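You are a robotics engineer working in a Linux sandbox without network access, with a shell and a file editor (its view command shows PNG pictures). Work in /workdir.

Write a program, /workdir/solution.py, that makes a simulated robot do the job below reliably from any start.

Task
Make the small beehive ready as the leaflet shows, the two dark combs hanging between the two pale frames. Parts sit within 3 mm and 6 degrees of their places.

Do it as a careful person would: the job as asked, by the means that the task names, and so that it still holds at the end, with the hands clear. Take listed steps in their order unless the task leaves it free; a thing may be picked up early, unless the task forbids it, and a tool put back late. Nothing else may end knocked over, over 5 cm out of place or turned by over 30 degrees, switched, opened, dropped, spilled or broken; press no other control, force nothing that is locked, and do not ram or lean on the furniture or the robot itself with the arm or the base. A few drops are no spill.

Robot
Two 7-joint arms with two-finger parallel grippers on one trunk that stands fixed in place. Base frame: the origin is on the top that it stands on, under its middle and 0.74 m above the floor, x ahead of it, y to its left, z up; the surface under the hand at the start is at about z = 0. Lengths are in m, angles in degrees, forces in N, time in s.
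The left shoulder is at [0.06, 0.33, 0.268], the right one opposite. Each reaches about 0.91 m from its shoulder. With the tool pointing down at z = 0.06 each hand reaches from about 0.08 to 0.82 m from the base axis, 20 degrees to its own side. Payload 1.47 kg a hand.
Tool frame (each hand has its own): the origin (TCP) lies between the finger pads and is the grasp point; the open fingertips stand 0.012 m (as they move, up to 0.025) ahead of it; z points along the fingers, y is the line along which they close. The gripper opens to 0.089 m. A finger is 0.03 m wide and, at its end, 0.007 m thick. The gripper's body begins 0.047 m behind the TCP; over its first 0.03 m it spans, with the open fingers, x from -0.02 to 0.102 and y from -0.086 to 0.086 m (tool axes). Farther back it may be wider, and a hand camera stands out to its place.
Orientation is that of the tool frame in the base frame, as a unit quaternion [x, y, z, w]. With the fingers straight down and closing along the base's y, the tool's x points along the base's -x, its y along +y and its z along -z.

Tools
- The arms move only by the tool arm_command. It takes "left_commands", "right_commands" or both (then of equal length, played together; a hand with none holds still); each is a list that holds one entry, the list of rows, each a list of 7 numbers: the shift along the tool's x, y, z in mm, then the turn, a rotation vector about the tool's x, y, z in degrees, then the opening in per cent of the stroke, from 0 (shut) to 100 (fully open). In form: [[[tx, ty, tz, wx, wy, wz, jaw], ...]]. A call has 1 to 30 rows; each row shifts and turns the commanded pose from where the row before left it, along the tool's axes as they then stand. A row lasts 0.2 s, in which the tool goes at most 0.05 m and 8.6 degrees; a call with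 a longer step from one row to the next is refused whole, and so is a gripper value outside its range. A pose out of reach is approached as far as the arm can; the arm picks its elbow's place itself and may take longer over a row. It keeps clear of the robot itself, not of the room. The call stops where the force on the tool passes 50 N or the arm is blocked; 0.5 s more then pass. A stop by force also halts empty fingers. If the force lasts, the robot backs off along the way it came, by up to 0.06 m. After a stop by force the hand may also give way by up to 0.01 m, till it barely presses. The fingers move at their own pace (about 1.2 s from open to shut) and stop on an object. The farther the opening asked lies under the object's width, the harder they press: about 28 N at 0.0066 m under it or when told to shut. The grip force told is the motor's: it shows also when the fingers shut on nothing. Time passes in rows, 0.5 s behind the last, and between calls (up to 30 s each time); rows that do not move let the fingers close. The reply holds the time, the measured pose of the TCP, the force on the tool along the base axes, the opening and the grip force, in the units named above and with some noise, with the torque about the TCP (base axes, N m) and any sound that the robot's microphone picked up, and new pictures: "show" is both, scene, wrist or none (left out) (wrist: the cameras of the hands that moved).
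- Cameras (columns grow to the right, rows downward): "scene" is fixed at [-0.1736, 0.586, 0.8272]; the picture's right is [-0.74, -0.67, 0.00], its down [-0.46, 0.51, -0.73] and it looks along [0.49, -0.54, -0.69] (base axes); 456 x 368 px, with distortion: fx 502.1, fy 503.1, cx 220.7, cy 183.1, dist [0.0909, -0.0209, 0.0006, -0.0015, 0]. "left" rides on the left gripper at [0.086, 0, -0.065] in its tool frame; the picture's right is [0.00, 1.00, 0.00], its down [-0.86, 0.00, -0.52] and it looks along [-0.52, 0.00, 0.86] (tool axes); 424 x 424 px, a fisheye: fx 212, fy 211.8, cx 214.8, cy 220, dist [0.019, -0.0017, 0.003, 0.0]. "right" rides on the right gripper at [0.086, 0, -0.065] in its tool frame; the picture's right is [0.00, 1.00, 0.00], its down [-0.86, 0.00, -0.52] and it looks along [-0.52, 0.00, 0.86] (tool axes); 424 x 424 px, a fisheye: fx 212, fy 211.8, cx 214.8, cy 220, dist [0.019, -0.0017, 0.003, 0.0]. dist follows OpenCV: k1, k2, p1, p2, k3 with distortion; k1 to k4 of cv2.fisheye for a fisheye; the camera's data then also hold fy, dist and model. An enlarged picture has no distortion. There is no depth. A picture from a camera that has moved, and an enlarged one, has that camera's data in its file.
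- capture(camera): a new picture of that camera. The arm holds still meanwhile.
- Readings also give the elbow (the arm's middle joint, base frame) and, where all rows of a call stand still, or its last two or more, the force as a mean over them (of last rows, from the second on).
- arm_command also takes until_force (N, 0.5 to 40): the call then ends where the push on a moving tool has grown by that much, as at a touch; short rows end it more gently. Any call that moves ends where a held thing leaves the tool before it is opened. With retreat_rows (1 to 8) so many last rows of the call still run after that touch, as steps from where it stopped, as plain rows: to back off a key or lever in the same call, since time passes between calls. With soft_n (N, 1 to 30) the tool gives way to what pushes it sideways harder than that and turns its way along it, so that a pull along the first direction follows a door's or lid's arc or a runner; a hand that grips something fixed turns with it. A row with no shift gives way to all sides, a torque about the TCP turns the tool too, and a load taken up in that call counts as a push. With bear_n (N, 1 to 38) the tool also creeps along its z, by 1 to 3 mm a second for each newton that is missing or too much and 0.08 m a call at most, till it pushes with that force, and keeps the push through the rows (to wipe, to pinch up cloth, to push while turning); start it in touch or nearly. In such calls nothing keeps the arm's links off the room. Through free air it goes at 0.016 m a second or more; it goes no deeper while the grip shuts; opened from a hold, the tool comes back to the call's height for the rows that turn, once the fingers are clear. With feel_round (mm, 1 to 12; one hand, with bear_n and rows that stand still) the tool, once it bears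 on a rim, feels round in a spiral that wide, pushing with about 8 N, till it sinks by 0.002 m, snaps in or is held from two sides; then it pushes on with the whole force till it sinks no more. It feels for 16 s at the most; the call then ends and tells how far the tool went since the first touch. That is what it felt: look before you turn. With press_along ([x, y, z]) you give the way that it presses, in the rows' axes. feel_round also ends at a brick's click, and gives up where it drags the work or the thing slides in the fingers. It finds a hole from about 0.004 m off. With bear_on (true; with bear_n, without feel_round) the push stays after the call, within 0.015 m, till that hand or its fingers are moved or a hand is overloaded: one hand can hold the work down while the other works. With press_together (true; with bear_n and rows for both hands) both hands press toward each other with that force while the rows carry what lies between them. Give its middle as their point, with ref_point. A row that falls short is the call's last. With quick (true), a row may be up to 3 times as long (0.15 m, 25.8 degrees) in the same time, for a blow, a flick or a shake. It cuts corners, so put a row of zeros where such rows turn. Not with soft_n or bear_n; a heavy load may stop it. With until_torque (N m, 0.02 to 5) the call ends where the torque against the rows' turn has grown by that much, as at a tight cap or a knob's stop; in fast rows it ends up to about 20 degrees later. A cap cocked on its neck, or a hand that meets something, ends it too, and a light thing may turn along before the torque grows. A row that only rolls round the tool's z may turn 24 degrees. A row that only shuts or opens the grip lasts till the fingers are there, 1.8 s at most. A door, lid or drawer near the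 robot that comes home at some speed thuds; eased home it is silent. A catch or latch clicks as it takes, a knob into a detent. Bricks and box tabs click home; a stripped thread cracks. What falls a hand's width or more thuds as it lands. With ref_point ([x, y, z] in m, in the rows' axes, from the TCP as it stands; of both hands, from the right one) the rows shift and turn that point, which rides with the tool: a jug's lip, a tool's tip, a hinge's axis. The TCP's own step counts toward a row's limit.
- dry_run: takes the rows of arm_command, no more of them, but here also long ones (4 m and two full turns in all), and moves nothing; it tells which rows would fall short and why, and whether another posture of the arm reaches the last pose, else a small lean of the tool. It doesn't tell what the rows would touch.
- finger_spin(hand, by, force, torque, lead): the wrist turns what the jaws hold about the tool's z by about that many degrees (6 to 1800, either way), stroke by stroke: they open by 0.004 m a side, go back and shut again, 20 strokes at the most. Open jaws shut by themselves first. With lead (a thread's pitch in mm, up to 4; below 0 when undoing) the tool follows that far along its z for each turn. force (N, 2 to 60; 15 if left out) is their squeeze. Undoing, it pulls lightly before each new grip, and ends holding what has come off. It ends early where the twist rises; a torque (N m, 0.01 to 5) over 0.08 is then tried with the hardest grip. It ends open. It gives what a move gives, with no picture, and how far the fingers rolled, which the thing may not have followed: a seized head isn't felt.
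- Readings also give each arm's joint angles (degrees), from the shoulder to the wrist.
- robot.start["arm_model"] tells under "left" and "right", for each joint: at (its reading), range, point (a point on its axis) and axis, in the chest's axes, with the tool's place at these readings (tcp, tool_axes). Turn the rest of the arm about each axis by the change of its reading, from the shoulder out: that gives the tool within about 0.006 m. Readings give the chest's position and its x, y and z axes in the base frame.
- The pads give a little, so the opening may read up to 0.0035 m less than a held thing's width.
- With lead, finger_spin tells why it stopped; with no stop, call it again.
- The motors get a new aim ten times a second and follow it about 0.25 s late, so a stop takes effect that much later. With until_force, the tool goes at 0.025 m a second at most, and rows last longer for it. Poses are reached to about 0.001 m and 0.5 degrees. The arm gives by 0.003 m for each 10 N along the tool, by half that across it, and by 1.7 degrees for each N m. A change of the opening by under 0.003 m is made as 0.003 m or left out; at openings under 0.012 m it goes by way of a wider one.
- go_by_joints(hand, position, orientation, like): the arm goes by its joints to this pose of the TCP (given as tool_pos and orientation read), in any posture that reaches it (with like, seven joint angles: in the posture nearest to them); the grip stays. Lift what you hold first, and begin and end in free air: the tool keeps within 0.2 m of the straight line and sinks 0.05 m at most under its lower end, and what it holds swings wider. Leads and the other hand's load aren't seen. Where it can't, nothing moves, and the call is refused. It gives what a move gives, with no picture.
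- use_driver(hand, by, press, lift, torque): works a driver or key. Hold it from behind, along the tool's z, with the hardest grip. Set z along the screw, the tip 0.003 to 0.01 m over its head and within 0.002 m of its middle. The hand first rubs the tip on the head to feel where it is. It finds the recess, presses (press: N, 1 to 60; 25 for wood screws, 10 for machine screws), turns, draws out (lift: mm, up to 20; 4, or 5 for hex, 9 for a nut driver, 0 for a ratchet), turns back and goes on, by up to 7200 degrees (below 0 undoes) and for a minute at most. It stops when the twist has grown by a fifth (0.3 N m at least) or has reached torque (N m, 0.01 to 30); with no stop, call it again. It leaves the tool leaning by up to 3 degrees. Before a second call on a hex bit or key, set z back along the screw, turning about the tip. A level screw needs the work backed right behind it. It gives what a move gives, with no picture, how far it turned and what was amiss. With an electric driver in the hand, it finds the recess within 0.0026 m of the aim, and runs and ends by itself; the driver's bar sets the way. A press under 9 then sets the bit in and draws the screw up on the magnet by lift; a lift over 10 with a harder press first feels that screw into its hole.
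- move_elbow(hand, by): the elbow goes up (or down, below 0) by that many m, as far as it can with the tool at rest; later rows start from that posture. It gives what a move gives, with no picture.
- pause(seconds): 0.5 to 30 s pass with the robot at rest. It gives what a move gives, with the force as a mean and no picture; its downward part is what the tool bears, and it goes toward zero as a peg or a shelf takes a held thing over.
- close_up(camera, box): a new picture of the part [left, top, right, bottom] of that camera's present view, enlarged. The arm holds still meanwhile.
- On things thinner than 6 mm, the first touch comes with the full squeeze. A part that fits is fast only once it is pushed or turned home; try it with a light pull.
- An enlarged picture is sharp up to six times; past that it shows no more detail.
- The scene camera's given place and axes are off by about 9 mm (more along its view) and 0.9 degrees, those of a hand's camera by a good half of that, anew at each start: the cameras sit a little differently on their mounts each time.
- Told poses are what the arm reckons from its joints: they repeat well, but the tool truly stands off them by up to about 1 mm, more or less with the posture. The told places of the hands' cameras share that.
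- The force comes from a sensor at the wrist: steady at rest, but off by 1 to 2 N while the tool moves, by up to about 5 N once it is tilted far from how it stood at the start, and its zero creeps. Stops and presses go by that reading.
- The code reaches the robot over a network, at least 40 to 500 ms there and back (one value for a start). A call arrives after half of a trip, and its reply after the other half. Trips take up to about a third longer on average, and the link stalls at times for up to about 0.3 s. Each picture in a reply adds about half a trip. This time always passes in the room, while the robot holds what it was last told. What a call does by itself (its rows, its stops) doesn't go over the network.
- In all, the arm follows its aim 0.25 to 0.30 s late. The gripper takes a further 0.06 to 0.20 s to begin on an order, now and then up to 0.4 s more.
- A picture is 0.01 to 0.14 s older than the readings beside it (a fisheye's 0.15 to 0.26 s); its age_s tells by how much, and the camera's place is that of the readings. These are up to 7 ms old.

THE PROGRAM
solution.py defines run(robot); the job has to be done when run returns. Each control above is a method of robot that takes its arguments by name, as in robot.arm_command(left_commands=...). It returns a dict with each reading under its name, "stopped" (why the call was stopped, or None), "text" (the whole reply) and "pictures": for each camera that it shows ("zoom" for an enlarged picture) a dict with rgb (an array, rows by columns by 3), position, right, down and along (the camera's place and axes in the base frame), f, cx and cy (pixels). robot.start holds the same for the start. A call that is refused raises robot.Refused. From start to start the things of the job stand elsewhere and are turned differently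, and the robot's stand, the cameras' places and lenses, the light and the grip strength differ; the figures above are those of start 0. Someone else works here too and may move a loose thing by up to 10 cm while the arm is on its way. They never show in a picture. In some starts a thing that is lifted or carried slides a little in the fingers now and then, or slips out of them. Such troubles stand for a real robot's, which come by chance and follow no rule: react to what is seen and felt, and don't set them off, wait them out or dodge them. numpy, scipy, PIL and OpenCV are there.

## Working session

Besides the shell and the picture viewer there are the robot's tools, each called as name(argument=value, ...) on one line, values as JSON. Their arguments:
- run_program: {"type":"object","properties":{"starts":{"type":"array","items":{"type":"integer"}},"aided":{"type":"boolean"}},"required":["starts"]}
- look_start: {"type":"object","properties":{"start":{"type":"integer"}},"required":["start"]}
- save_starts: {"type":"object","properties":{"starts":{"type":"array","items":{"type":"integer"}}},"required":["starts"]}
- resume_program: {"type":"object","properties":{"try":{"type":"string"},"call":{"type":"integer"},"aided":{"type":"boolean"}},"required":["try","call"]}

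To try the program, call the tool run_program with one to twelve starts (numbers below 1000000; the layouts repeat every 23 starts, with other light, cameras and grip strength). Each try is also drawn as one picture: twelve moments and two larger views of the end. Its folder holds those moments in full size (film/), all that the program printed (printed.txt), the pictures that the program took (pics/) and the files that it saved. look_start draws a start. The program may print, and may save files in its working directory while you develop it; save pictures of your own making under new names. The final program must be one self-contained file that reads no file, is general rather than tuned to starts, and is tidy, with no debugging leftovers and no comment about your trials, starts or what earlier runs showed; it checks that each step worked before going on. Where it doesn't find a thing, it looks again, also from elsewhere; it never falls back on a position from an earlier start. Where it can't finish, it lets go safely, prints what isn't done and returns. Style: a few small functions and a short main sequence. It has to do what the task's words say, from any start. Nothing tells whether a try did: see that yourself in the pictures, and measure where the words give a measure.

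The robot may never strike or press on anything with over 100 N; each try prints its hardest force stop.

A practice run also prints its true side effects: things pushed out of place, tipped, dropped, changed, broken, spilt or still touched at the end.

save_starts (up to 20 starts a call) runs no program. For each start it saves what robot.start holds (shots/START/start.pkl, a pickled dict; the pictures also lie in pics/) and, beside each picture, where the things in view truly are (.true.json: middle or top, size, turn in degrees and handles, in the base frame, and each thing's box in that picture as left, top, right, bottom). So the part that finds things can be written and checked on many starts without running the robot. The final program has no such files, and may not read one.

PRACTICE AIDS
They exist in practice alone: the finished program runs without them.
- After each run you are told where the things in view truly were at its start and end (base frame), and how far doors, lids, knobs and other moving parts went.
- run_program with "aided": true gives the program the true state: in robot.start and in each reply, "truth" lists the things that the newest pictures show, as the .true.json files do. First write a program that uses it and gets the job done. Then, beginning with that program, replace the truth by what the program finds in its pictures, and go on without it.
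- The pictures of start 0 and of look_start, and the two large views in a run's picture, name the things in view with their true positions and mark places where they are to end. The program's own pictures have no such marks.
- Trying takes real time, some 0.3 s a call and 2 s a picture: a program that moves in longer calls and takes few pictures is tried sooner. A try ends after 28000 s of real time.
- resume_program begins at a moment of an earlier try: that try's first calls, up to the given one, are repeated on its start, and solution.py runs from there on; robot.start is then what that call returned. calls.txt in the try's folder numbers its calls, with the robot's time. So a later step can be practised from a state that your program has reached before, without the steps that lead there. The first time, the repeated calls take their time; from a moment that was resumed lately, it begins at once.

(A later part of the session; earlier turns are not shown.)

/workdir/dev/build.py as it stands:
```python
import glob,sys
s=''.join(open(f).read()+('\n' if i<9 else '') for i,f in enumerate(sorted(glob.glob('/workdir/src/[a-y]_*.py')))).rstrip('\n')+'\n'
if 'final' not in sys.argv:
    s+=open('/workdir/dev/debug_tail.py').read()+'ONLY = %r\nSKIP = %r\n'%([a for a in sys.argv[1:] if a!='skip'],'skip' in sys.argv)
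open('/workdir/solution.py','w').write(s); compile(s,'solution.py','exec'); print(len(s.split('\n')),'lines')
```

```bash
cd /workdir/src; cat c_vision.py d_arm.py
```

```text
# ---------------------------------------------------------------- seeing

# Red, green and blue as multiples of the table's, and how much the tint may differ from that.
COLOURS = {
    "green": ((0.62, 0.85, 0.83), (0.45, 0.11, 0.10)),
    "yellow": ((1.37, 1.23, 0.58), (0.35, 0.12, 0.22)),
    "comb": ((1.37, 0.81, 0.62), (0.30, 0.13, 0.10)),
    "red": ((1.04, 0.51, 0.49), (0.30, 0.18, 0.10)),
    "pale": ((1.45, 1.40, 1.19), (0.17, 0.08, 0.06)),
    "cork": ((1.07, 0.93, 0.72), (0.22, 0.06, 0.07)),
    "metal": ((0.92, 0.99, 1.10), (0.30, 0.05, 0.05)),
    "shade": ((0.41, 0.42, 0.43), (0.30, 0.06, 0.07)),
    "paper": ((1.20, 1.23, 1.30), (0.30, 0.04, 0.04)),
}
CELL = 3
GRID = np.stack(np.meshgrid(np.arange(-90, 800, CELL), np.arange(-960, 880, CELL), [0],
                            indexing="ij"), -1)[:, :, 0]


def sample(image, pixels):
    return cv2.remap(image, pixels.astype(np.float32), None, cv2.INTER_LINEAR,
                     borderMode=cv2.BORDER_REPLICATE)


def strength_of(slope):
    return np.clip(slope / 0.05 - 0.25, 0, 1)


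class Camera:
    """What is learnt of a hand camera: how it truly sits, and how it sees the table."""

    def __init__(self):
        self.mount, self.table = np.eye(4), None

    def tint(self, rgb):
        """Brightness, red over green and green over blue, as logarithms against the table."""
        logs = np.log((np.minimum(rgb, 255) / self.table + 0.1) / 1.1)
        return np.float32(logs @ [[1 / 3, 1, 0], [1 / 3, -1, 1], [1 / 3, 0, -1]])


class View:
    """One picture, with the hand as it then stood."""

    def __init__(self, picture, camera, hand):
        self.rgb, self.camera, self.hand = picture["rgb"], camera, hand
        axes = np.transpose([picture[k] for k in ("right", "down", "along")])
        self.told = pose(np.multiply(picture["position"], 1000), Rotation.from_matrix(axes).as_matrix())
        self.fisheye = picture["dist"] if picture.get("model") == "fisheye" else None
        self.focal = np.array([picture["f"], picture.get("fy", picture["f"])])
        self.centre = np.array([picture["cx"], picture["cy"]]) - 0.5

    @property
    def T(self):
        return self.told @ self.camera.mount

    def carried(self, hand):
        """The picture as if taken where the hand is now, to measure what the hand holds."""
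        self.told, self.hand = hand.T @ inv(self.hand.T) @ self.told, hand
        return self

    @cached_property
    def tint(self):
        return self.camera.tint(cv2.GaussianBlur(np.float32(self.rgb), (0, 0), 0.7))

    @cached_property
    def ridges(self):
        """The strength of the picture's edges, for each of eight directions."""
        down, right = np.gradient(self.tint * np.float32((1, 1.5, 1.5)), axis=(0, 1))
        pixels, layers = np.indices(self.rgb.shape[:2])[::-1].transpose(1, 2, 0), []
        for angle in np.arange(8) * np.pi / 8:
            way = np.float32([np.cos(angle), np.sin(angle)])
            slope, other = (norm(right * a + down * b, axis=2) for a, b in (way, way[::-1] * (-1, 1)))
            peak = (slope > sample(slope, pixels - way)) & (slope >= sample(slope, pixels + way))
            layers.append(strength_of(slope) * (peak & (other < 0.6 * slope)))
        return np.dstack(layers)

    def likeness(self, colours):
        """How much each pixel looks like one of the colours named."""
        apart = [(self.tint - self.camera.tint(self.camera.table * ratio)) / spread
                 for ratio, spread in map(COLOURS.get, colours.split())]
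        return np.float32(np.exp(-0.5 * np.square(apart).sum(-1).min(0)))

    def project(self, points):
        local = apply(inv(self.T), points)
        flat, depth = local[..., :2], local[..., 2:]
        if self.fisheye is None:
            return self.centre + self.focal * flat / np.maximum(depth, 1)
        off = norm(flat, axis=-1, keepdims=True) + 1e-9
        angle = np.arctan2(off, depth)
        bent = angle * np.polyval([*self.fisheye[::-1], 1], angle ** 2)
        return self.centre + self.focal * flat * bent / off

    def inside(self, pixels):
        middle = (np.array(self.rgb.shape[1::-1]) - 1) / 2
        inside = (abs(pixels - middle) < middle - 3).all(-1)
        if self.fisheye is not None:
            inside &= norm(pixels - self.centre, axis=-1) < 1.09 * self.focal[0]
        return inside

    def uncovered(self, things):
        """A mask of the pixels that show neither the hand nor one of these things."""
        mask = np.ones(self.rgb.shape[:2], np.float32)
        for thing in (self.hand, *things):
            for outline, heights, _, _, T in thing.shape.solids:
                if thing.shape is not HOLDER or heights[1] > 12:
                    ring = np.linspace(outline, np.roll(outline, 1, 0), 4).reshape(-1, 2)
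                    points = apply(thing.T @ T, [(*p, z) for p in ring for z in heights])
                    pixels = self.project(points).clip(-2000, 2000).round().astype(np.int32)
                    cv2.fillConvexPoly(mask, cv2.convexHull(pixels), 0)
        return mask


def table_colour(views):
    """The commonest colour in the middle of the work place."""
    points = GRID[50:210:3, 200:440:3]
    pixels = np.concatenate([sample(v.rgb, at)[v.inside(at)] for v in views
                             for at in [v.project(points)]]) + 1.0
    colour = np.median(pixels, axis=0)
    for _ in range(5):
        logs = np.log(pixels / colour)
        apart = abs(logs - 0.8 * logs.mean(1, keepdims=True)).sum(1)
        colour = np.median(pixels[apart < np.median(apart)], axis=0)
    return colour


def colour_map(views, masks, colour, z):
    """How much each place at this height looks like the colour, over all views."""
    points = GRID + (0, 0, z)
    total, weights = 0, 0.1
    for view, mask in zip(views, masks):
        pixels, rays = view.project(points), view.T[:3, 3] - points
        weight = view.inside(pixels) * sample(mask, pixels) * (rays[..., 2] / norm(rays, axis=-1)) ** 6
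        total = total + weight * sample(view.likeness(colour), pixels)
        weights = weights + weight
    return np.float32(total / weights)


def stencil(outlines, yaw, size):
    """A filter that answers to a colour inside the outlines and none of it just round them."""
    image = np.zeros((2 * size + 1,) * 2, np.uint8)
    for outline in outlines:
        cells = outline @ turn("z", yaw)[:2, :2].T / CELL + size
        cv2.fillConvexPoly(image, np.int32(cells[:, ::-1] * 16), 1, shift=4)
    ring = cv2.dilate(image, np.ones((7, 7), np.uint8)) - image
    return np.float32(image / image.sum() - ring / ring.sum())


def suggest(shape, views, known, yaws):
    """The likeliest poses of a shape on the table, by its colour patches, each with its score."""
    masks = [view.uncovered(known) for view in views]
    maps = [colour_map(views, masks, *patch) for patch in shape.patches]
    size = int(shape.radius * 1.2 / CELL) + 5
    found, best = [], []
    for yaw in yaws:
        score = sum(cv2.filter2D(image, -1, stencil(outlines, yaw, size), borderType=cv2.BORDER_CONSTANT)
                    for image, outlines in zip(maps, shape.patches.values())) / len(maps)
        peaks = np.argwhere((score == cv2.dilate(score, np.ones((9, 9)))) & (score > 0.08))
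        found += [(score[i, j], GRID[i, j], yaw) for i, j in peaks]
    for score, place, yaw in sorted(found, key=lambda f: -f[0]):
        if len(best) == 6 or best and score < best[0][0] / 2:
            break
        if all(norm(place - other) > 20 or abs(wrap(yaw - turned, shape.period)) > 45 for _, other, turned in best):
            best.append((score, place, yaw))
    return [(score, shift(*place) @ turn("z", yaw) @ shape.rest) for score, place, yaw in best]


class Trace:
    """A thing's edge points that a view should show, and the picture's edges across them."""

    def __init__(self, thing, view, others):
        self.thing, self.view, shape = thing, view, thing.shape
        eye = view.T[:3, 3]
        seen = shape.facing(apply(inv(thing.T), eye))
        seen = seen[view.inside(view.project(apply(thing.T, shape.points[seen])))]
        outside = apply(thing.T, shape.points + 0.3 * (shape.left + shape.right))
        for cover in (thing, view.hand, *others):
            seen = seen[~cover.hides(eye, outside[seen])]
        self.points = shape.points[seen]
        self.pixels = view.project(apply(thing.T, self.points))
        along = view.project(apply(thing.T, self.points + shape.ways[seen])) - self.pixels
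        self.along = along / (norm(along, axis=1, keepdims=True) + 1e-9)
        self.across = self.along[:, ::-1] * (-1, 1)

    def offsets(self):
        """How far across its edge each point has come since the trace was made."""
        now = self.view.project(apply(self.thing.T, self.points))
        return ((now - self.pixels) * self.across).sum(1)

    def support(self, poses, weights, blur):
        """For each pose, the weight of the points that then lie near an edge of their direction."""
        used = np.flatnonzero(weights)
        kinds = np.rint(np.arctan2(*self.across[used].T[::-1]) * 8 / np.pi).astype(int) % 8
        soft = np.minimum(cv2.GaussianBlur(self.view.ridges, (0, 0), blur) * 2.5 * blur, 1)
        pixels = self.view.project(self.points[used] @ poses[:, :3, :3].swapaxes(1, 2) + poses[:, None, :3, 3])
        columns, rows = np.rint(pixels).astype(int).clip(0, np.array(soft.shape[1::-1]) - 1).transpose(2, 0, 1)
        return soft[rows, columns, kinds] @ weights[used]

    def edges(self, reach):
        """Strength and place of the edges along each point's normal, by half pixels."""
        steps = np.arange(-2 * reach - 2, 2 * reach + 3) / 2
        line = self.pixels[:, None] + self.across[:, None] * steps[:, None]
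        tint = sum(sample(self.view.tint, line + k * self.along[:, None]) for k in (-1.5, 0, 1.5)) / 3
        slope = norm((tint[:, 2:] - tint[:, :-2]) * (1, 1.5, 1.5), axis=2)
        before, here, after = slope[:, :-2], slope[:, 1:-1], slope[:, 2:]
        strength = strength_of(here) * ((here > before) & (here >= after))
        return strength, steps[2:-2] + (before - after) / np.minimum(before - 2 * here + after, -1e-6) / 4


def traces(thing, views, others):
    return [trace for view in views for trace in [Trace(thing, view, others)] if len(trace.points)]


def linearise(place, state, marks):
    """How the marks' offsets change with each entry of the state."""
    columns = []
    for nudge in np.eye(len(state)) * 0.01:
        place(state + nudge)
        columns.append(np.concatenate([mark.offsets() for mark in marks]) / 0.01)
    place(state)
    return np.array(columns)


def importance(slopes):
    """Weights that sum to one and favour the points which alone fix some part of the pose."""
    leverage = (slopes * np.linalg.solve(slopes @ slopes.T + 30 * np.eye(len(slopes)), slopes)).sum(0)
    return (leverage / leverage.sum() + 1 / len(leverage)) / 2


def search(marks, slopes, moves, effort):
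    """The state, within about two units each way, that puts the most points on edges."""
    random = np.random.default_rng(0)
    weights = importance(slopes)
    picks = np.bincount(np.searchsorted(np.cumsum(weights), np.arange(0.002, 1, 0.005)), minlength=len(weights))
    picks = np.split(picks, np.cumsum([len(mark.points) for mark in marks]))
    size = np.percentile(norm(slopes, axis=0), 90)
    states = np.zeros((1, 6))
    for scale, count in ((2.3, 60 * effort), (0.5, effort), (0.2, effort), (0.07, effort)):
        steps = random.uniform(-scale, scale, (count, len(states), 6))
        steps[0] = 0
        states = (states + steps).reshape(-1, 6)
        poses = moves(states)
        score = sum(mark.support(poses, pick, max(1, size * min(scale, 0.6) / 3)) for mark, pick in zip(marks, picks))
        states = states[np.argsort(0.004 * (states ** 2).sum(1) - score / 200)[:25]]
    return states[0]


def settle(marks, slopes, state, reach, firmness):
    """The step that draws the points to their nearest edges, and the share that then lies on one."""
    strength, places = (np.concatenate(a) for a in zip(*[mark.edges(reach) for mark in marks]))
    best = np.argmax(strength * np.exp(-(places / reach) ** 2), axis=1)
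    strength, places = (a[np.arange(len(a)), best] for a in (strength, places))
    step = np.zeros(len(state))
    for _ in range(6):
        weights = strength / (1 + ((step @ slopes - places) / (reach / 4)) ** 2)
        step = np.linalg.solve(slopes * weights @ slopes.T + firmness * np.eye(len(state)),
                               slopes * weights @ places - firmness * state)
    return step, strength * np.exp(-(step @ slopes - places) ** 2) @ importance(slopes)


def fit(thing, views, spread, others=(), axes=None, effort=60, camera=None):
    """Fit the thing's pose, and a camera's mount if given, to the views. The pose may be off by
    spread along and about axes (upright ones through its middle); with no effort to search, by a
    fifth of that. Gives the share of edges met, or nan if too few are in view."""
    start, axes = thing.T, shift(*thing.middle) if axes is None else axes
    mount = camera and camera.mount
    others = [other for other in others if other is not thing]

    def moves(states):
        return axes @ twist(states[..., :6] * spread) @ inv(axes) @ start

    def place(state):
        thing.T = moves(state)
        if camera:
            camera.mount = mount @ twist(state[6:] * (15, 15, 15, 2.5, 2.5, 2.5))

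    state, share = np.zeros(12 if camera else 6), 0
    for reach in [0] * (effort > 0) + [3, 2, 2]:
        marks = traces(thing, views, others)
        if sum(len(mark.points) for mark in marks) < 25:
            return np.nan
        slopes = linearise(place, state, marks)
        if reach:
            step, share = settle(marks, slopes, state, reach, 1 if effort else 25)
        else:
            step = search(marks, slopes, moves, effort)
        state = state + step
        place(state)
    return share


def nearest(views, thing):
    return sorted(views, key=lambda view: norm((view.T - thing.T)[:2, 3]))[:4]


def find(thing, views, known, yaws=None):
    """Look for a thing in views from above. Gives the share of its edges met."""
    step = 5 if thing.shape.radius > 100 else 18
    best = 0, 0, None
    for score, thing.T in suggest(thing.shape, views, known, yaws or range(0, thing.shape.period, step)):
        share = fit(thing, nearest(views, thing), (5, 5, 3, 0, 0, 0.6 * step), known, effort=20)
        if score * share ** 2 > best[0]:
            best = score * share ** 2, share, thing.T
    _, share, thing.T = best
    return share


def calibrate(camera, hive, close, wide):
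    """Learn how a camera sits, so that its close and wide views of the hive agree."""
    start, corners = shift(z=-hive.T[2, 3]) @ hive.T, hive.shape.points[::50]
    seen = []
    for view in close:
        hive.T = start
        fit(hive, [view], (6, 6, 4, 0.4, 0.4, 1), effort=200)
        seen.append(inv(view.T) @ hive.T)

    def misses(state):
        camera.mount, hive.T = twist(state[:6]), start @ shift(*state[6:8]) @ turn("z", state[8])
        apart = [apply(view.T @ T, corners) - apply(hive.T, corners) for view, T in zip(close, seen)]
        return np.r_[np.ravel(apart), state[:6] * (0.3, 0.3, 0.3, 4, 4, 4)]

    misses(least_squares(misses, np.zeros(9)).x)
    return fit(hive, close + wide, (10, 10, 0, 0, 0, 2.5), effort=0, camera=camera)

# ---------------------------------------------------------------- moving

class Trouble(Exception):
    """A step did not work as planned."""


class Slid(Trouble):
    """The load has moved in the fingers."""


class Chain:
    """An arm's joints: where they put the tool, and which angles reach a pose."""

    def __init__(self, model, chest, side):
        self.side, self.start, self.limits = side, np.radians(model["at"]), np.radians(model["range"])
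        self.points = 1000 * np.add(model["point"], chest)
        self.axes = model["axis"] / norm(model["axis"], axis=1)[:, None]
        self.tool = pose(1000 * np.add(model["tcp"], chest),
                         Rotation.from_matrix(np.transpose(model["tool_axes"])).as_matrix())
        self.shoulder = self.points[0]
        self.neighbour = Thing("other arm", RESTING_ARM, shift(*self.shoulder * (1, -1, 0)))

    def forward(self, angles):
        """The tool's pose, and a point on each joint's axis with its direction."""
        turns = Rotation.from_rotvec(self.axes * (angles - self.start)[:, None]).as_matrix()
        R, origin, points, axes = np.eye(3), np.zeros(3), [], []
        for part, point, axis in zip(turns, self.points, self.axes):
            points.append(R @ point + origin)
            axes.append(R @ axis)
            R = R @ part
            origin = points[-1] - R @ point
        return pose(origin, R) @ self.tool, np.array(points), np.array(axes)

    def stages(self, start, end):
        """Angles on the way to end, between which the tool goes nearly straight."""
        path = np.array([self.forward(angles)[0][:3, 3] for angles in np.linspace(start, end, 7)])
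        if (norm(path - np.linspace(path[0], path[-1], 7), axis=1).max() < 120
                and path[:, 2].min() > path[[0, -1], 2].min() - 30):
            return [end]
        return self.stages(start, (start + end) / 2) + self.stages((start + end) / 2, end)

    def solve(self, goal, angles=None):
        """Angles for the pose with the elbow up, well within the joints' ranges; else None."""
        if angles is None:
            wrist = apply(goal, (0, 0, -250)) - self.shoulder
            bearing, yaw = np.arctan2(wrist[1], wrist[0]), np.arctan2(-goal[0, 1], goal[1, 1])
            roll = (bearing - yaw) % (2 * np.pi) - np.pi
            angles = np.array([self.side * bearing, 0, 0, 2.1, 0, 1, self.side * roll])
        weights = np.array([1, 1, 0.2, 1, 1, 1, 1])
        for _ in range(25):
            T, points, axes = self.forward(angles)
            miss = np.r_[(goal - T)[:3, 3] / 300,
                         Rotation.from_matrix(goal[:3, :3] @ T[:3, :3].T).as_rotvec()]
            if abs(miss).max() < 0.002:
                spare = np.minimum(angles - self.limits[:, 0], self.limits[:, 1] - angles)
                return angles if spare.min() > 0.08 and angles[3] > 0.6 else None
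            slopes = np.r_[np.cross(axes, T[:3, 3] - points).T / 300, axes.T] * weights
            step = weights * (slopes.T @ np.linalg.solve(slopes @ slopes.T + 1e-3 * np.eye(6), miss))
            angles = angles + step * min(1, 0.5 / abs(step).max())
        return None


class Arm:
    """One arm with its camera. Its pose is that of its tool."""

    def __init__(self, robot, name, side):
        self.robot, self.name, self.side = robot, name, side
        self.chain = Chain(robot.start["arm_model"][name], robot.start["chest position"], -side)
        self.camera, self.opening, self.load, self.grasp = Camera(), 89, None, None
        self.note(robot.start)
        self.first = View(robot.start["pictures"][name], self.camera, self.hand[0])

    def note(self, reply):
        position, orientation, gap, angles = (reply[f"{self.name}_{reading}"] for reading in (
            "tool_pos", "orientation", "finger_gap", "joint angles"))
        self.T = pose(np.multiply(position, 1000), Rotation.from_quat(orientation).as_matrix())
        self.gap, self.angles = 1000 * gap, np.radians(angles)
        self.hand = hand_at(self.T, self.gap)

    def call(self, control, **arguments):
        try:
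            reply = getattr(self.robot, control)(**arguments)
        except self.robot.Refused as refusal:
            raise Trouble(f"the {self.name} arm refused to move: {refusal}") from refusal
        self.note(reply)
        if self.load and self.gap < self.grasp.width / 2:
            raise Trouble("it slipped out of the fingers")
        return reply

    def play(self, rows, **options):
        """Play rows of shifts and turns. Tells whether nothing stopped them."""
        rows = [[*map(float, row), min(100, self.opening / 0.889)] for row in rows]
        return not any(self.call("arm_command", **{self.name + "_commands": [rows[i:i + 30]]}, **options)["stopped"]
                       for i in range(0, len(rows), 30))

    def move(self, goal, step=20, **options):
        """Go straight to a pose, so many mm a row. Tells whether nothing stopped the arm."""
        way = between(self.T, goal)
        count = 1 + int(max(norm(way[:3]) / step, norm(way[3:]) / 5))
        way /= count
        return self.play([[*way[:3] @ twist(way * i)[:3, :3], *way[3:]] for i in range(count)], **options)

    def slide(self, way, step=20, **options):
        return self.move(shift(*way) @ self.T, step, **options)

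    def align(self, goal, point=(0, 0, 20)):
        """Come to a pose in free air, and bring this point of the tool to its place exactly.
        The motors take whole millimetres and half degrees."""
        free = self.move(goal)
        for _ in range(3):
            miss = between(self.T, goal)
            if free and abs(miss[3:]).max() > 0.35:
                free = self.move(self.T @ twist(miss * (0, 0, 0, 0.6, 0.6, 0.6)))
        for _ in range(2):
            miss = apply(goal, point) - apply(self.T, point)
            if free and abs(miss[:2]).max() > 0.6:
                free = self.slide(miss.round())
        if not free or norm(between(self.T, goal)) > 4:
            raise Trouble(f"the {self.name} arm did not reach its place")

    def jump(self, angles):
        for stage in self.chain.stages(self.angles, angles):
            T = self.chain.forward(stage)[0]
            if self.call("go_by_joints", hand=self.name, position=(T[:3, 3] / 1000).tolist(),
                         orientation=Rotation.from_matrix(T[:3, :3]).as_quat().tolist(),
                         like=np.degrees(stage).tolist())["stopped"]:
                raise Trouble(f"the {self.name} arm met something")

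    def grip(self, opening):
        self.opening = opening
        self.play([np.zeros(6)])

    def look(self, points=None):
        """A picture taken at rest; enlarged round the points, if given."""
        self.call("pause", seconds=0.5)
        if points is None:
            picture = self.robot.capture(camera=self.name)["pictures"][self.name]
        else:
            pixels = self.first.project(apply(self.first.hand.T @ inv(self.T), points))
            low, high = pixels.min(0).clip(50, 374), pixels.max(0).clip(50, 374)
            half = max(35, (high - low).max() / 2 + 20)
            corners = np.r_[(low + high) / 2 - half, (low + high) / 2 + half].clip(0, 424)
            picture = self.robot.close_up(camera=self.name, box=corners.astype(int).tolist())["pictures"]["zoom"]
        return View(picture, self.camera, self.hand[0])
```

```bash
cd /workdir/src; cat e_plan.py
```

```text
# ---------------------------------------------------------------- planning

CARRY = 155     # whatever travels keeps above this height
HIGH = np.radians([-25, 0, 105, 0, 100])    # the middle joints in a high posture, tool down


def down(yaw, lean=0):
    """The tool pointing down; a positive lean puts its camera on the upper side."""
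    return turn("z", yaw) @ turn("y", 180 + lean)


class Grasp:
    """The tool's pose on a part, given by where the middle of the fingertips lies."""

    def __init__(self, tips, width, cost=0, margin=6):
        self.T, self.width, self.cost = tips @ shift(z=-fingertip(width)), width, cost
        self.gap = max(14, round(width + margin))


def grasps(top, width, depth, yaws, leans, aside=0, margin=8, T=np.eye(4)):
    """Grasps from above whose lowest corner reaches that deep under the point top."""
    return [Grasp(T @ shift(*top) @ shift(z=(15 - aside) * abs(np.sin(np.radians(lean))) - depth)
                  @ down(yaw, lean) @ shift(x=aside * np.sign(lean)), width, abs(lean), margin)
            for yaw in yaws for lean in sorted({*leans, *np.negative(leans)})]


def room(mover, things):
    """The least distance from a thing to the table and to other things."""
    points = mover.points
    least = points[:, 2].min()
    for thing in things:
        near = points[thing.distance_to_box(points) < 30]
        if len(near):
            theirs = thing.points[mover.distance_to_box(thing.points) < 30]
            least = min(least, thing.distance(near).min(), mover.distance(theirs).min(initial=30))
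    return least


def hand_at(T, gap):
    return Thing("fingers", fingers_shape(round(gap)), T), Thing("wrist", WRIST, T)


def lowest(*things):
    return min(thing.points[:, 2].min() for thing in things)


def backed(T, gap):
    """The pose drawn back along the tool till the hand is over everything."""
    return T @ shift(z=-max(60, (CARRY - lowest(*hand_at(T, gap))) / -T[2, 2]))


def lifted(T, grasp, shape):
    """The pose raised till the hand and its load are over everything."""
    load = Thing("load", shape, T @ inv(grasp))
    return shift(z=max(25, CARRY - lowest(load, *hand_at(T, 20)))) @ T


def strain(chain, poses, gap, things):
    """How awkward it is to pass through these poses; infinite where the arm can't."""
    angles, worst = None, 0
    for T in poses:
        angles = chain.solve(T, angles)
        if angles is None:
            return np.inf
        elbow, roll = np.degrees(angles[[3, 6]])
        worst = max(worst, max(elbow - 160, 60 - elbow, 0) + max(abs(roll) - 140, 0) / 3)
    fingers, wrist = (min(room(part, [*things, chain.neighbour]) for part in parts)
                      for parts in zip(*[hand_at(T, gap) for T in poses]))
    if fingers < -1 or wrist < 4:
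        return np.inf
    return worst + 3 * max(0, 8 - fingers) + 1.5 * max(0, 30 - wrist)


def station(chain, shape, T, grasp, things):
    """The strain of taking up or setting down a part at T."""
    tool = T @ grasp.T
    if tool[2, 2] > -0.25:
        return np.inf
    poses = tool, tool @ shift(z=-50), backed(tool, grasp.gap), lifted(tool, grasp.T, shape)
    return strain(chain, poses, grasp.gap, things)


def choose(arms, shape, start, choices, goals, things, failed=()):
    """The easiest (strain, arm, grasp, goal) to bring a part from start to one of the goals."""
    best = np.inf, None, None, None
    for grasp, arm in product(sorted(choices, key=lambda g: g.cost), arms):
        cost = grasp.cost + 40 * list(failed).count((arm, grasp))
        if cost < best[0]:
            cost += station(arm.chain, shape, start, grasp, things)
        for goal in goals if cost < best[0] else ():
            total = cost + station(arm.chain, shape, goal, grasp, things)
            if total < best[0]:
                best = total, arm, grasp, goal
    return best


def clear(arm, start, end, things):
    """Whether the hand and its load keep high and free while the joints go from start to end."""
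    for angles in np.linspace(start, end, 3 + int(abs(end - start).max() / 0.1))[1:-1]:
        T = arm.chain.forward(angles)[0]
        movers = [*hand_at(T, arm.gap)] + ([Thing("load", arm.load.shape, T @ arm.load.local)] if arm.load else [])
        if (lowest(*movers) < CARRY - 15 or min(room(mover, things) for mover in movers) < 12
                or room(movers[1], [arm.chain.neighbour]) < 0):
            return False
    return True


def route(arm, goal, things):
    """Joint angles that lead to the goal: straight, or by way of high postures."""
    end = arm.chain.solve(goal)
    if end is None:
        raise Trouble(f"the {arm.name} arm can't reach there")
    ends = arm.angles, end
    raised = [arm.chain.solve(shift(z=90) @ arm.chain.forward(angles)[0], angles) for angles in ends]
    high = [np.r_[angles[0], HIGH, angles[6]] for angles in ends]
    for stops in ([], raised[:1], raised[1:], raised, high[:1], high[1:], high,
                  [raised[0], *high], [*high, raised[1]], [raised[0], *high, raised[1]]):
        if all(angles is not None for angles in stops) and all(
                clear(arm, a, b, things) for a, b in zip([arm.angles, *stops], [*stops, end])):
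            return [*stops, end]
    raise Trouble(f"the {arm.name} arm has no free way")


ALL_ROUND = range(0, 360, 30)
GRASPS = {
    EXCLUDER: grasps((0, 0, 98), 5, 24, (90, 270), (0, 12, 24)),
    TROUGH: grasps((0, 0, 97), 4.8, 24, (0, 180), (0, 12, 24)),
    FLOAT: grasps((0, 0, 90), 12, 20, (0, 90, 180, 270), (0, 12, 24), aside=5),
    COMB: grasps((0, 0, 88), 18, 13, (90, 270), (0, 10), margin=4),
    FOUNDATION: grasps((0, 0, 88), 18, 13, (90, 270), (0, 10), margin=4),
    CROWN: grasps((17.5, 0, 23), 16, 13, (90, 270), (0, 12, 24)),
    BUNG: grasps((0, 0, 20), 36, 12.5, ALL_ROUND, (0, 12, 24, 32), aside=7),
    CAGE: grasps((0, 0, 54), 24, 14, ALL_ROUND, (0, 12, 24, 32), aside=7),
    ROOF: grasps((0, 0, 57), 19, 17, (0, 180), (0, 12, 24)),
    SLIDE: [Grasp(shift(0, -21, 44) @ turn("x", lean) @ down(yaw), 14, abs(lean - 10) + (yaw == 270) * 40)
            for lean in (0, 10, 20, 30) for yaw in (90, 270)],
}
SIDE_EDGES = [grasp for y in (-8, -18)
              for grasp in grasps((0, y, 15), 50, 12, (90, 270), (0, 12, 24, 36), margin=10, T=inv(SLIDE.rest))]


def meeting(giver, edges, taker, knob, things):
    """The easiest (strain, pose of the slide) at which one hand can take it from the other."""
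    up, across = (way / norm(way) for way in (-(edges.T + knob.T)[:3, 2], giver.side * (knob.T - edges.T)[:3, 2]))
    upright = pose(axes=[np.cross(across, up), across, up]) @ shift(0, 9, -48)
    best = np.inf, None
    for x, yaw, tilt in product((380, 320), (0, -30, 30), (0, -20, 20)):
        T = shift(x, 0, 270) @ turn("z", yaw) @ turn("x", tilt) @ upright
        cost = 0
        for arm, own, other in ((giver, edges, knob), (taker, knob, edges)):
            if cost < best[0]:
                cost += strain(arm.chain, (T @ own.T, T @ own.T @ shift(z=-80)), own.gap,
                               [*things, *hand_at(T @ other.T, other.width)])
        if cost < best[0]:
            best = cost, T
    return best


def choose_handover(arms, start, goal, things):
    """The easiest (strain, giver, its grasp, taker, its grasp, meeting) to turn the slide upright."""
    best = np.inf, None, None, None, None, None
    for giver, taker in permutations(arms):
        offers = [sorted([(cost, grasp) for grasp in choices
                          for cost in [grasp.cost + station(arm.chain, SLIDE, T, grasp, things)] if cost < np.inf],
                         key=lambda offer: offer[0])
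                  for arm, T, choices in ((giver, start, SIDE_EDGES), (taker, goal, GRASPS[SLIDE]))]
        for (first, edges), (second, knob) in product(offers[0][:8], offers[1][:3]):
            if first + second + 15 < best[0]:
                cost, T = meeting(giver, edges, taker, knob, things)
                if first + second + cost < best[0]:
                    best = first + second + cost, giver, edges, taker, knob, T
    return best
```

```bash
cd /workdir/src; cat f_job.py
```

```text
# ---------------------------------------------------------------- the job

REST = 150, 800
LOOKOUTS = (150, 620), (330, 580), (380, 320), (400, 50), (160, 80)
NUDGES = sorted([(0, 0, -0.5), (0, 0, 0.5), *[(x, y, 0) for x, y in product(range(-2, 3), repeat=2) if x * x + y * y < 5]],
                key=lambda nudge: norm(np.multiply(nudge, (1, 1, 2.2))))
SEEN = 0.4      # a thing is there if this share of its edges is met


class Part(Thing):
    """A thing with its place on a base. From the height entry down to it the way is narrow,
    and within slack of it nothing else can hold the part up."""

    def __init__(self, name, shape, base, place, entry, slack):
        super().__init__(name, shape)
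        self.base, self.entry, self.slack, self.tried = base, entry, slack, []
        self.fall = 7 * (shape in (COMB, FOUNDATION))     # fingers on a frame may have no room lower down
        self.places = [shift(*place) @ turn("z", yaw) for yaw in range(0, 360, max(30, shape.period))]


class Bench:
    """The two arms and all that stands on the table."""

    def __init__(self, robot):
        self.arms = Arm(robot, "left", 1), Arm(robot, "right", -1)
        self.hive = hive = Thing("hive", HIVE)
        self.holder, self.leaflet = Thing("frame holder", HOLDER), Thing("leaflet", LEAFLET)
        self.cage_stand = Thing("cage stand", CAGE_STAND)
        self.excluder = Part("queen excluder", EXCLUDER, hive, (48, 0, 12.5), 89, 10)
        self.trough = Part("feeder trough", TROUGH, hive, (81.5, 0, 12.5), 98, 10)
        self.floats = [Part("float", FLOAT, self.trough, (0, 25 * s, 3), 68, 10) for s in SIDES]
        self.frames = [Part("comb" if shape is COMB else "pale frame", shape, hive, (x, 0, 22.5), 12, 3.2)
                       for shape, x in zip((FOUNDATION, COMB, COMB, FOUNDATION), FRAME_PLACES)]
        self.slide = Part("entrance slide", SLIDE, hive, (-40, -68.8, 11.5), 38, 10)
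        self.crown = Part("crown board", CROWN, hive, (0, 0, 112), 8, 3.5)
        self.bung = Part("feed bung", BUNG, self.crown, (81.6, 0, 2.5), 6, 2.8)
        self.cage = Part("queen cage", CAGE, self.crown, (-30.8, 0, -30), 38, 10)
        self.roof = Part("roof", ROOF, hive, (0, 0, 106), 15, 7)
        self.parts = [self.excluder, self.trough, *self.floats, *self.frames, self.slide,
                      self.crown, self.bung, self.cage, self.roof]
        self.things = [Thing("stand", STAND, np.eye(4)), hive, self.holder, self.leaflet, self.cage_stand, *self.parts]

    def others(self, *left_out):
        return [thing for thing in self.things if thing.known and thing not in left_out]

    def partner(self, arm):
        return self.arms[arm is self.arms[0]]

    def travel(self, arm, goal):
        other = self.partner(arm)
        for angles in route(arm, goal, [*self.others(arm.load), *other.hand]):
            arm.jump(angles)

    def look_out(self, arm, x, y):
        goal = shift(x, y * arm.side, 400) @ down(180)
        if norm(between(arm.T, goal)) > 5:
            self.travel(arm, goal)

    def park(self, arm):
        self.look_out(arm, *REST)

    def survey(self):
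        """Views of the whole table."""
        views = []
        for arm in [arm for arm in self.arms if not arm.load]:
            self.park(self.partner(arm))
            for place in LOOKOUTS:
                self.look_out(arm, *place)
                views.append(arm.look())
            arm.camera.table = table_colour(views[-len(LOOKOUTS):])
            self.park(arm)
        return views

    def calibrate(self, arm, views):
        """Learn how the camera sits, from views of the hive taken from three sides."""
        self.park(self.partner(arm))
        bearing = np.degrees(np.arctan2(*(self.hive.middle - arm.chain.shoulder)[1::-1]))
        close = []
        for yaw, height in ((80, 270), (180, 210), (280, 270)):
            goal = shift(*self.hive.middle[:2], height) @ down(bearing + yaw) @ shift(x=-20)
            if strain(arm.chain, [goal], arm.gap, self.others()) < np.inf:
                self.travel(arm, goal)
                close.append(arm.look(self.hive.points))
        calibrate(arm.camera, self.hive, close, [view for view in views if view.camera is arm.camera])

    def find_frames(self, views):
        """Find the holder, and by their colour which of its frames are the combs."""
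        full = Thing("full holder", FULL_HOLDER)
        find(full, views, self.others())
        self.holder.T = shift(z=-full.T[2, 3]) @ full.T
        darkness = {}
        for x in HOLDER_PLACES:
            bar = apply(full.T, [[(x, y, 106) for y in range(-40, 41, 10)]])
            darkness[x] = sum((sample(view.likeness("comb") - view.likeness("pale"), at) * view.inside(at)).sum()
                              for view in views for at in [view.project(bar)])
        slots = sorted(darkness, key=darkness.get)
        for frame, x in zip(self.frames, (slots[0], slots[2], slots[3], slots[1])):
            frame.local, frame.carrier = shift(x, 0, 18), self.holder
        self.excluder.local, self.excluder.carrier = shift(-67.5, 0, 12), self.holder

    def find_all(self):
        for arm in self.arms:
            arm.move(shift(z=max(0, 400 - arm.T[2, 3])) @ arm.T, 40)
        views = self.survey()
        find(self.hive, views, self.others())
        find(self.leaflet, views, self.others(), range(-116, -63, 4))
        for arm in self.arms[::-1]:
            self.calibrate(arm, views)
        self.find_frames(views)
        self.locate(views)

    def locate(self, views):
        """Make sure of each loose thing, and search for those that are not where they were."""
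        loose = [self.hive, self.roof, self.crown, self.trough, self.slide, self.cage, *self.floats, self.bung, self.cage_stand]
        loose = [thing for thing in loose[:1 if any(arm.load for arm in self.arms) else None] if thing.carrier is None]
        for thing in loose:
            if thing.known and not self.follow(thing, nearest(views, thing), (4, 4, 1, 0, 0, 4))[0] > SEEN:
                thing.local = None
        for thing in loose:
            if not thing.known and find(thing, views, self.others()) < SEEN:
                thing.local = None

    def measure(self, thing, views, spread, axes=None, effort=100):
        hands = [part for arm in self.arms if arm.camera is not views[-1].camera for part in arm.hand]
        return fit(thing, views, spread, [*self.others(), *hands], axes, effort)

    def follow(self, thing, views, spread, axes=None, margin=0.06):
        """Correct a known pose; a far one counts only if it fits clearly better.
        Gives the share of edges met, and how far the thing has moved."""
        start, points = thing.T, thing.points
        best, T = SEEN - 0.1, start
        for width, effort, handicap in ((np.minimum(spread, 0.6), 25, 0), (spread, 100, margin)):
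            thing.T = start
            self.measure(thing, views, width, axes, effort)
            share = self.measure(thing, views, spread, axes, 0)
            if share - handicap > best:
                best, T = share, thing.T
        thing.T = T
        return np.nan if np.isnan(share) else best, norm(thing.points - points, axis=1).max()

    def take(self, arm, part, grasp):
        """Come over the part, look twice on the way to it, and grip it."""
        height, tilt = (3, 3) if part.shape is SLIDE else (0.5, 0.3) if part.carrier is self.holder else (2, 0.3)
        spread = 4, 4, height, tilt, tilt, 4
        arm.grip(grasp.gap)
        self.travel(arm, backed(part.T @ grasp.T, grasp.gap))
        views = [arm.look(part.points)]
        if self.measure(part, views, spread) < SEEN:
            raise Trouble("it is not where it was")
        arm.move(part.T @ grasp.T @ shift(z=-40))
        views.append(arm.look(part.points))
        share, moved = self.follow(part, views[1:], spread)
        if share < SEEN:
            raise Trouble("it is not where it was")
        if moved < 3:
            self.measure(part, views, spread, effort=0)
        arm.align(part.T @ grasp.T @ shift(z=-24))
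        if not arm.slide((part.T @ grasp.T - arm.T)[:3, 3].round(), 3, until_force=4):
            raise Trouble("the fingers met something")
        arm.grip(0)
        if not -4.5 < arm.gap - grasp.width < 1.5:
            raise Trouble("the grip missed")
        part.origin = part.T
        part.rest_on(arm)
        arm.load, arm.grasp = part, grasp
        part.local = twist(between(np.eye(4), part.local @ grasp.T) * (1, 0, 1, 0, 1, 0)) @ inv(grasp.T)

    def lift(self, arm):
        height = (lifted(arm.T, inv(arm.load.local), arm.load.shape) - arm.T)[2, 3]
        if not (arm.slide((0, 0, 24), 4) and arm.slide((0, 0, height - 24), 12)):
            raise Trouble("it did not come up")

    def let_go(self, arm):
        arm.load = None
        arm.grip(arm.grasp.gap)
        arm.move(arm.T @ shift(z=-24), 6)
        arm.move(backed(arm.T, arm.gap))

    def slippage(self, arm, views, margin):
        """Measure the load in the fingers. Gives how far it has moved there."""
        part = arm.load
        y, z = arm.T[:3, 1], part.T[:3, 2]
        axes = pose(apply(arm.T, (0, 0, 15)), Rotation.from_matrix(np.c_[np.cross(y, z), y, z]).as_matrix())
        return self.follow(part, views, (3, 0.6, 4.5, 0.4, 4, 5 if part.shape is FLOAT else 0.4), axes, margin)[1]

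    def watch_hive(self, view):
        if self.follow(self.hive, [view], (4, 4, 0.5, 0, 0, 2))[0] < SEEN - 0.05:
            raise Trouble("the hive is not where it was")

    def sight(self, arm, place):
        """Look at the load and at its place, and correct the base's pose."""
        part = arm.load
        view = arm.look(np.r_[part.points, apply(part.base.T @ place, part.shape.points)])
        self.follow(part.base, [view], (2, 2, 0.5, 0, 0, 0.7), margin=0.1)
        return view

    def put(self, arm):
        """Bring the load over its place, see how it sits in the fingers, and ease it home."""
        part = arm.load
        place = min(part.places, key=lambda place: station(
            arm.chain, part.shape, shift(z=part.fall) @ part.base.T @ place, arm.grasp, self.others(part)))
        lead = 0, 0, 78 * (part in self.frames)
        off_wall = -7 * (part.shape is SLIDE)

        def above(z, x=0, y=0, yaw=0):
            return part.base.T @ shift(x, y, z) @ place @ turn("z", yaw) @ inv(part.local)

        def height():
            return (apply(part.T, lead) - apply(part.base.T @ place, lead))[2]

        def lower(z, step, force):
            return height() < z + 0.5 or arm.slide((0, 0, z - height()), step, until_force=force)

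        self.travel(arm, shift(10, 10, 12) @ lifted(above(0, y=off_wall), inv(part.local), part.shape))
        wide = arm.look(np.r_[part.points, self.hive.points])
        self.watch_hive(wide)
        arm.slide((-10, -10, -12))
        self.slippage(arm, [wide.carried(arm.hand[0]), self.sight(arm, place)], 0.04)
        arm.align(above(height(), y=off_wall), apply(part.local, lead))
        if not lower(part.entry + 8, 5, 5):
            raise Trouble("it met something")
        stop = next((z for z in range(part.fall, 0, -1)
                     if room(hand_at(above(z - 1), arm.grasp.gap)[0], self.others(part)) < 0.5), -10)
        for x, y, yaw in NUDGES:
            if self.slippage(arm, [self.sight(arm, place)], 0.13) > 4:
                raise Slid("it slid in the fingers")
            arm.align(above(part.entry + 4, x, y, yaw), apply(part.local, lead))
            if (lower(max(4, stop, part.entry - 14), 1.5, 3) and lower(max(4, stop), 5, 5)
                    and lower(stop, 1, 3) or height() < part.slack):
                break
            arm.slide((0, 0, max(2, part.entry + 4 - height())), 5)
        else:
            raise Trouble("it would not go in")
        part.T = shift(z=-height()) @ part.T
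        part.rest_on(part.base)
        self.let_go(arm)

    def check(self, arm, part):
        """See that a part sits in its place."""
        view = arm.look(np.r_[part.points, self.hive.points])
        if part is not self.roof:
            self.watch_hive(view)
        share, moved = self.follow(part, [view], (3, 3, 3, 2, 2, 2), margin=0.15)
        if share < SEEN - 0.05 or moved > 5:
            raise Trouble("it does not sit right")

    def fetch(self, part):
        """Get the part into a hand that can put it in its place."""
        goals = [shift(z=part.fall) @ part.base.T @ place for place in part.places]
        if not part.known:
            raise Trouble("it is not to be seen")
        if part is self.slide:
            _, giver, edges, arm, grasp, T = choose_handover(self.arms, part.T, goals[0], self.others(part))
            if giver is None:
                raise Trouble("no arm can reach it")
            self.park(arm)
            self.take(giver, part, edges)
            self.lift(giver)
            self.travel(giver, T @ edges.T)
            self.take(arm, part, grasp)
            self.let_go(giver)
            self.park(giver)
        else:
            _, arm, grasp, _ = choose(self.arms, part.shape, part.T, GRASPS[part.shape], goals, self.others(part), part.tried)
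            if arm is None:
                raise Trouble("no arm can reach it")
            part.tried.append((arm, grasp))
            self.park(self.partner(arm))
            self.take(arm, part, grasp)
            self.lift(arm)

    def draw_back(self, arm):
        """Raise the hand over everything, with its load if it still has one."""
        part, arm.load = arm.load, None
        if part:
            arm.grip(0)
            if arm.gap > arm.grasp.width - 4.5 and arm.gap > 2:
                arm.load = part
                return self.lift(arm)
            part.rest_on(None)
        arm.grip(max(arm.opening, arm.gap + 6))
        arm.move(backed(arm.T, arm.gap), 10)

    def install(self, part):
        for attempt in range(5):
            try:
                if part.carrier not in self.arms:
                    self.fetch(part)
                arm = part.carrier
                self.put(arm)
                return self.check(arm, part)
            except Trouble as trouble:
                print(f"{part.name}: {trouble}")
                for arm in self.arms:
                    if arm.load or arm.T[2, 3] < 350:
                        self.draw_back(arm)
                if not isinstance(trouble, Slid):
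                    self.locate(self.survey())
        raise Trouble("it failed again and again")


def run(robot):
    bench = Bench(robot)
    bench.find_all()
    for part in bench.parts:
        bench.install(part)
    for arm in bench.arms:
        bench.park(arm)
```

```bash
cd /workdir/dev; python3 build.py skip; cat t_all.py t_plan.py logs.py summ.py data.py; ls ../runs | tail -20
```

```text
1289 lines
from t_plan import *
for s in map(int,sys.argv[1:] or range(23)):
    B=bench(s); out=[]
    for p in B.parts:
        goals=[shift(z=p.fall)@p.base.T@q for q in p.places]
        if p is B.slide: c,a,*_=choose_handover(B.arms,p.T,goals[0],B.others(p))
        else: c,a,g,_=choose(B.arms,p.shape,p.T,GRASPS[p.shape],goals,B.others(p))
        out.append('%s%.0f'%(a.name[0],c) if a else '#'+p.name.split()[-1]); p.T=p.base.T@p.places[0]
    print(s,*out,flush=True)
from core import *
from data import truth
import pickle,time,sys
st=pickle.load(open('/workdir/shots/0/start.pkl','rb'))
class R: start=st
SH={'hive box':'hive','frame holder':'holder','hive roof':'roof','crown board':'crown','leaflet':'leaflet','feeder trough':'trough','entrance slide':'slide','queen cage':'cage','feed bung':'bung','cage holder':'cage_stand','queen excluder':'excluder'}
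def bench(s):
    B=Bench(R); L={'cork float':list(B.floats),'comb frame':B.frames[1:3],'foundation frame':B.frames[::3]}
    for t in truth(s):
        th=getattr(B,SH[t['name']]) if t['name'] in SH else L[t['name']].pop() if t['name'] in L else None
        if th: th.T=shift(t['centre'][0]*1000,t['centre'][1]*1000,max(0,t['foot_top_z'][0])*1000)@turn('z',t['yaw'])@(shift(0,14.5) if th is B.hive else th.shape.rest)
    return B
def upto(B,last):
    for p in B.parts[:B.parts.index(last)]: p.T=p.base.T@p.places[0]
if __name__=='__main__':
  for s in map(int,sys.argv[1:] or range(23)):
    B=bench(s); upto(B,B.slide); t0=time.time()
    c,g,e,a,k,T=choose_handover(B.arms,B.slide.T,B.hive.T@B.slide.places[0],B.others(B.slide))
    print(s,round(c,1) ,*((g.name,SIDE_EDGES.index(e),e.cost,GRASPS[SLIDE].index(k),show(T)) if g else ()),round(time.time()-t0,1),flush=True)
from core import *
import pickle,os
def rundir(r,s): return glob.glob('/workdir/runs/%03d_start%d'%(int(r),int(s)))[0]
def load(r,s): return pickle.load(open(rundir(r,s)+'/log.pkl','rb'))
def mkview(L,n,mount,table,cam=None):
    v=L['views'][n]; p=dict(v['picture']); p['rgb']=cv2.imdecode(p['rgb'],1)
    if cam is None: cam=Camera(); cam.mount,cam.table=mount,table
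    return View(p,cam,hand_at(v['T'],v['gap'])[0])
def mkfit(L,i):
    f=L['fits'][i]; V=[mkview(L,n,m,t) for n,m,t in zip(f['views'],f['mounts'],f['tables'])]
    for v,(told,hand) in zip(V,f.get('told',[])): v.told=told; v.hand.T=hand
    return Thing(f['name'],globals()[f['shape']],f['T']),V,[Thing(n,globals()[s] if s else fingers_shape(50),T) for n,s,T in f['others']],f
if __name__=='__main__':
    L=load(*sys.argv[1:3]); ims=[]; k=float(os.environ.get('K',1))
    for a in sys.argv[3:]:
        if a[0]=='v': ims.append(cv2.resize(mkview(L,int(a[1:]),np.eye(4),None).rgb,None,fx=k,fy=k,interpolation=cv2.INTER_CUBIC)); continue
        fs=[mkfit(L,int(i)) for i in a.split('+')]
        ims.append(overlay(fs[0][1][-1],[f[0] for f in fs],k,[o for o in fs[0][2] if o.name not in [f[0].name for f in fs]]))
    sheet(ims,int(os.environ.get('C',3)))
"per part: error of the estimate against the truth at each in-hand look, and attempts"
from cmp import *
import re
def summ(r,s):
    L=load(r,s); out=[]; seen={}
    for i,f in enumerate(L['fits']):
        if f['axes'] is not None and len(f['views'])==2: seen.setdefault(f['views'][-1],[]).append(f)
    for n,(a,b) in seen.items():
        name=a['name']; sh=globals()[a['shape']]; tr=[t for t in L['views'][n]['truth'] or [] if t['name']==NM.get(name,name)]
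        f=b if b['share']>=a['share']+.04 else a
        if not tr: continue
        t=min(tr,key=lambda t:norm(np.multiply(t['centre'],1000)-apply(f['T'],sh.middle))); c=np.multiply(t['centre'],1000); R=L['views'][n]['T'][:3,:3]
        e0,e1=((c-apply(T,sh.middle))@R for T in (a['T0'],f['T']))
        print('%s v%d %-9s'%(s,n,name.split()[-1]),'prior',e0.round(1),'fit',e1.round(1),'near %.2f far %.2f'%(a['share'],b['share']),'dyaw %.0f'%wrap(t['yaw']-show(f['T'])[3],min(sh.period,180)))
for s in sys.argv[2:]: summ(sys.argv[1],s)
import glob,pickle,json,numpy as np
from layouts import things
RUNS={int(r.split('start')[1])%23:r for r in sorted(glob.glob('/workdir/runs/01[012]_start*'))}
def survey(s): return pickle.load(open(RUNS[s]+'/log.pkl','rb'))
def truth(s):
    out=[]
    for t in [t for c in survey(s) for t in c['truth'] or []]+things(s):
        if not any(o['name']==t['name'] and np.linalg.norm(np.subtract(o['centre'],t['centre']))<.01 for o in out): out.append(t)
    return out
if __name__=='__main__':
    from vis import sheet
    import cv2
    for s in range(23): print(s,len(truth(s)),[(t['name'],t['centre'][:2],t['yaw']) for t in truth(s) if t['name'] in('leaflet','honey crock','cage holder','frame holder')])
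    ims=[]
    for s in range(23):
        im=survey(s)[3 if s%2 else 7]['rgb'][:250,30:400].copy(); cv2.putText(im,str(s),(5,20),0,.7,(255,255,255),2); ims.append(im)
    sheet(ims,5)
013_start0
013_start10
013_start2
013_start5
014_start0
014_start5
015_start0
016_start0
016_start10
016_start5
017_start0
017_start1
017_start10
017_start2
017_start3
017_start4
017_start5
017_start8
018_start5
019_start5
```

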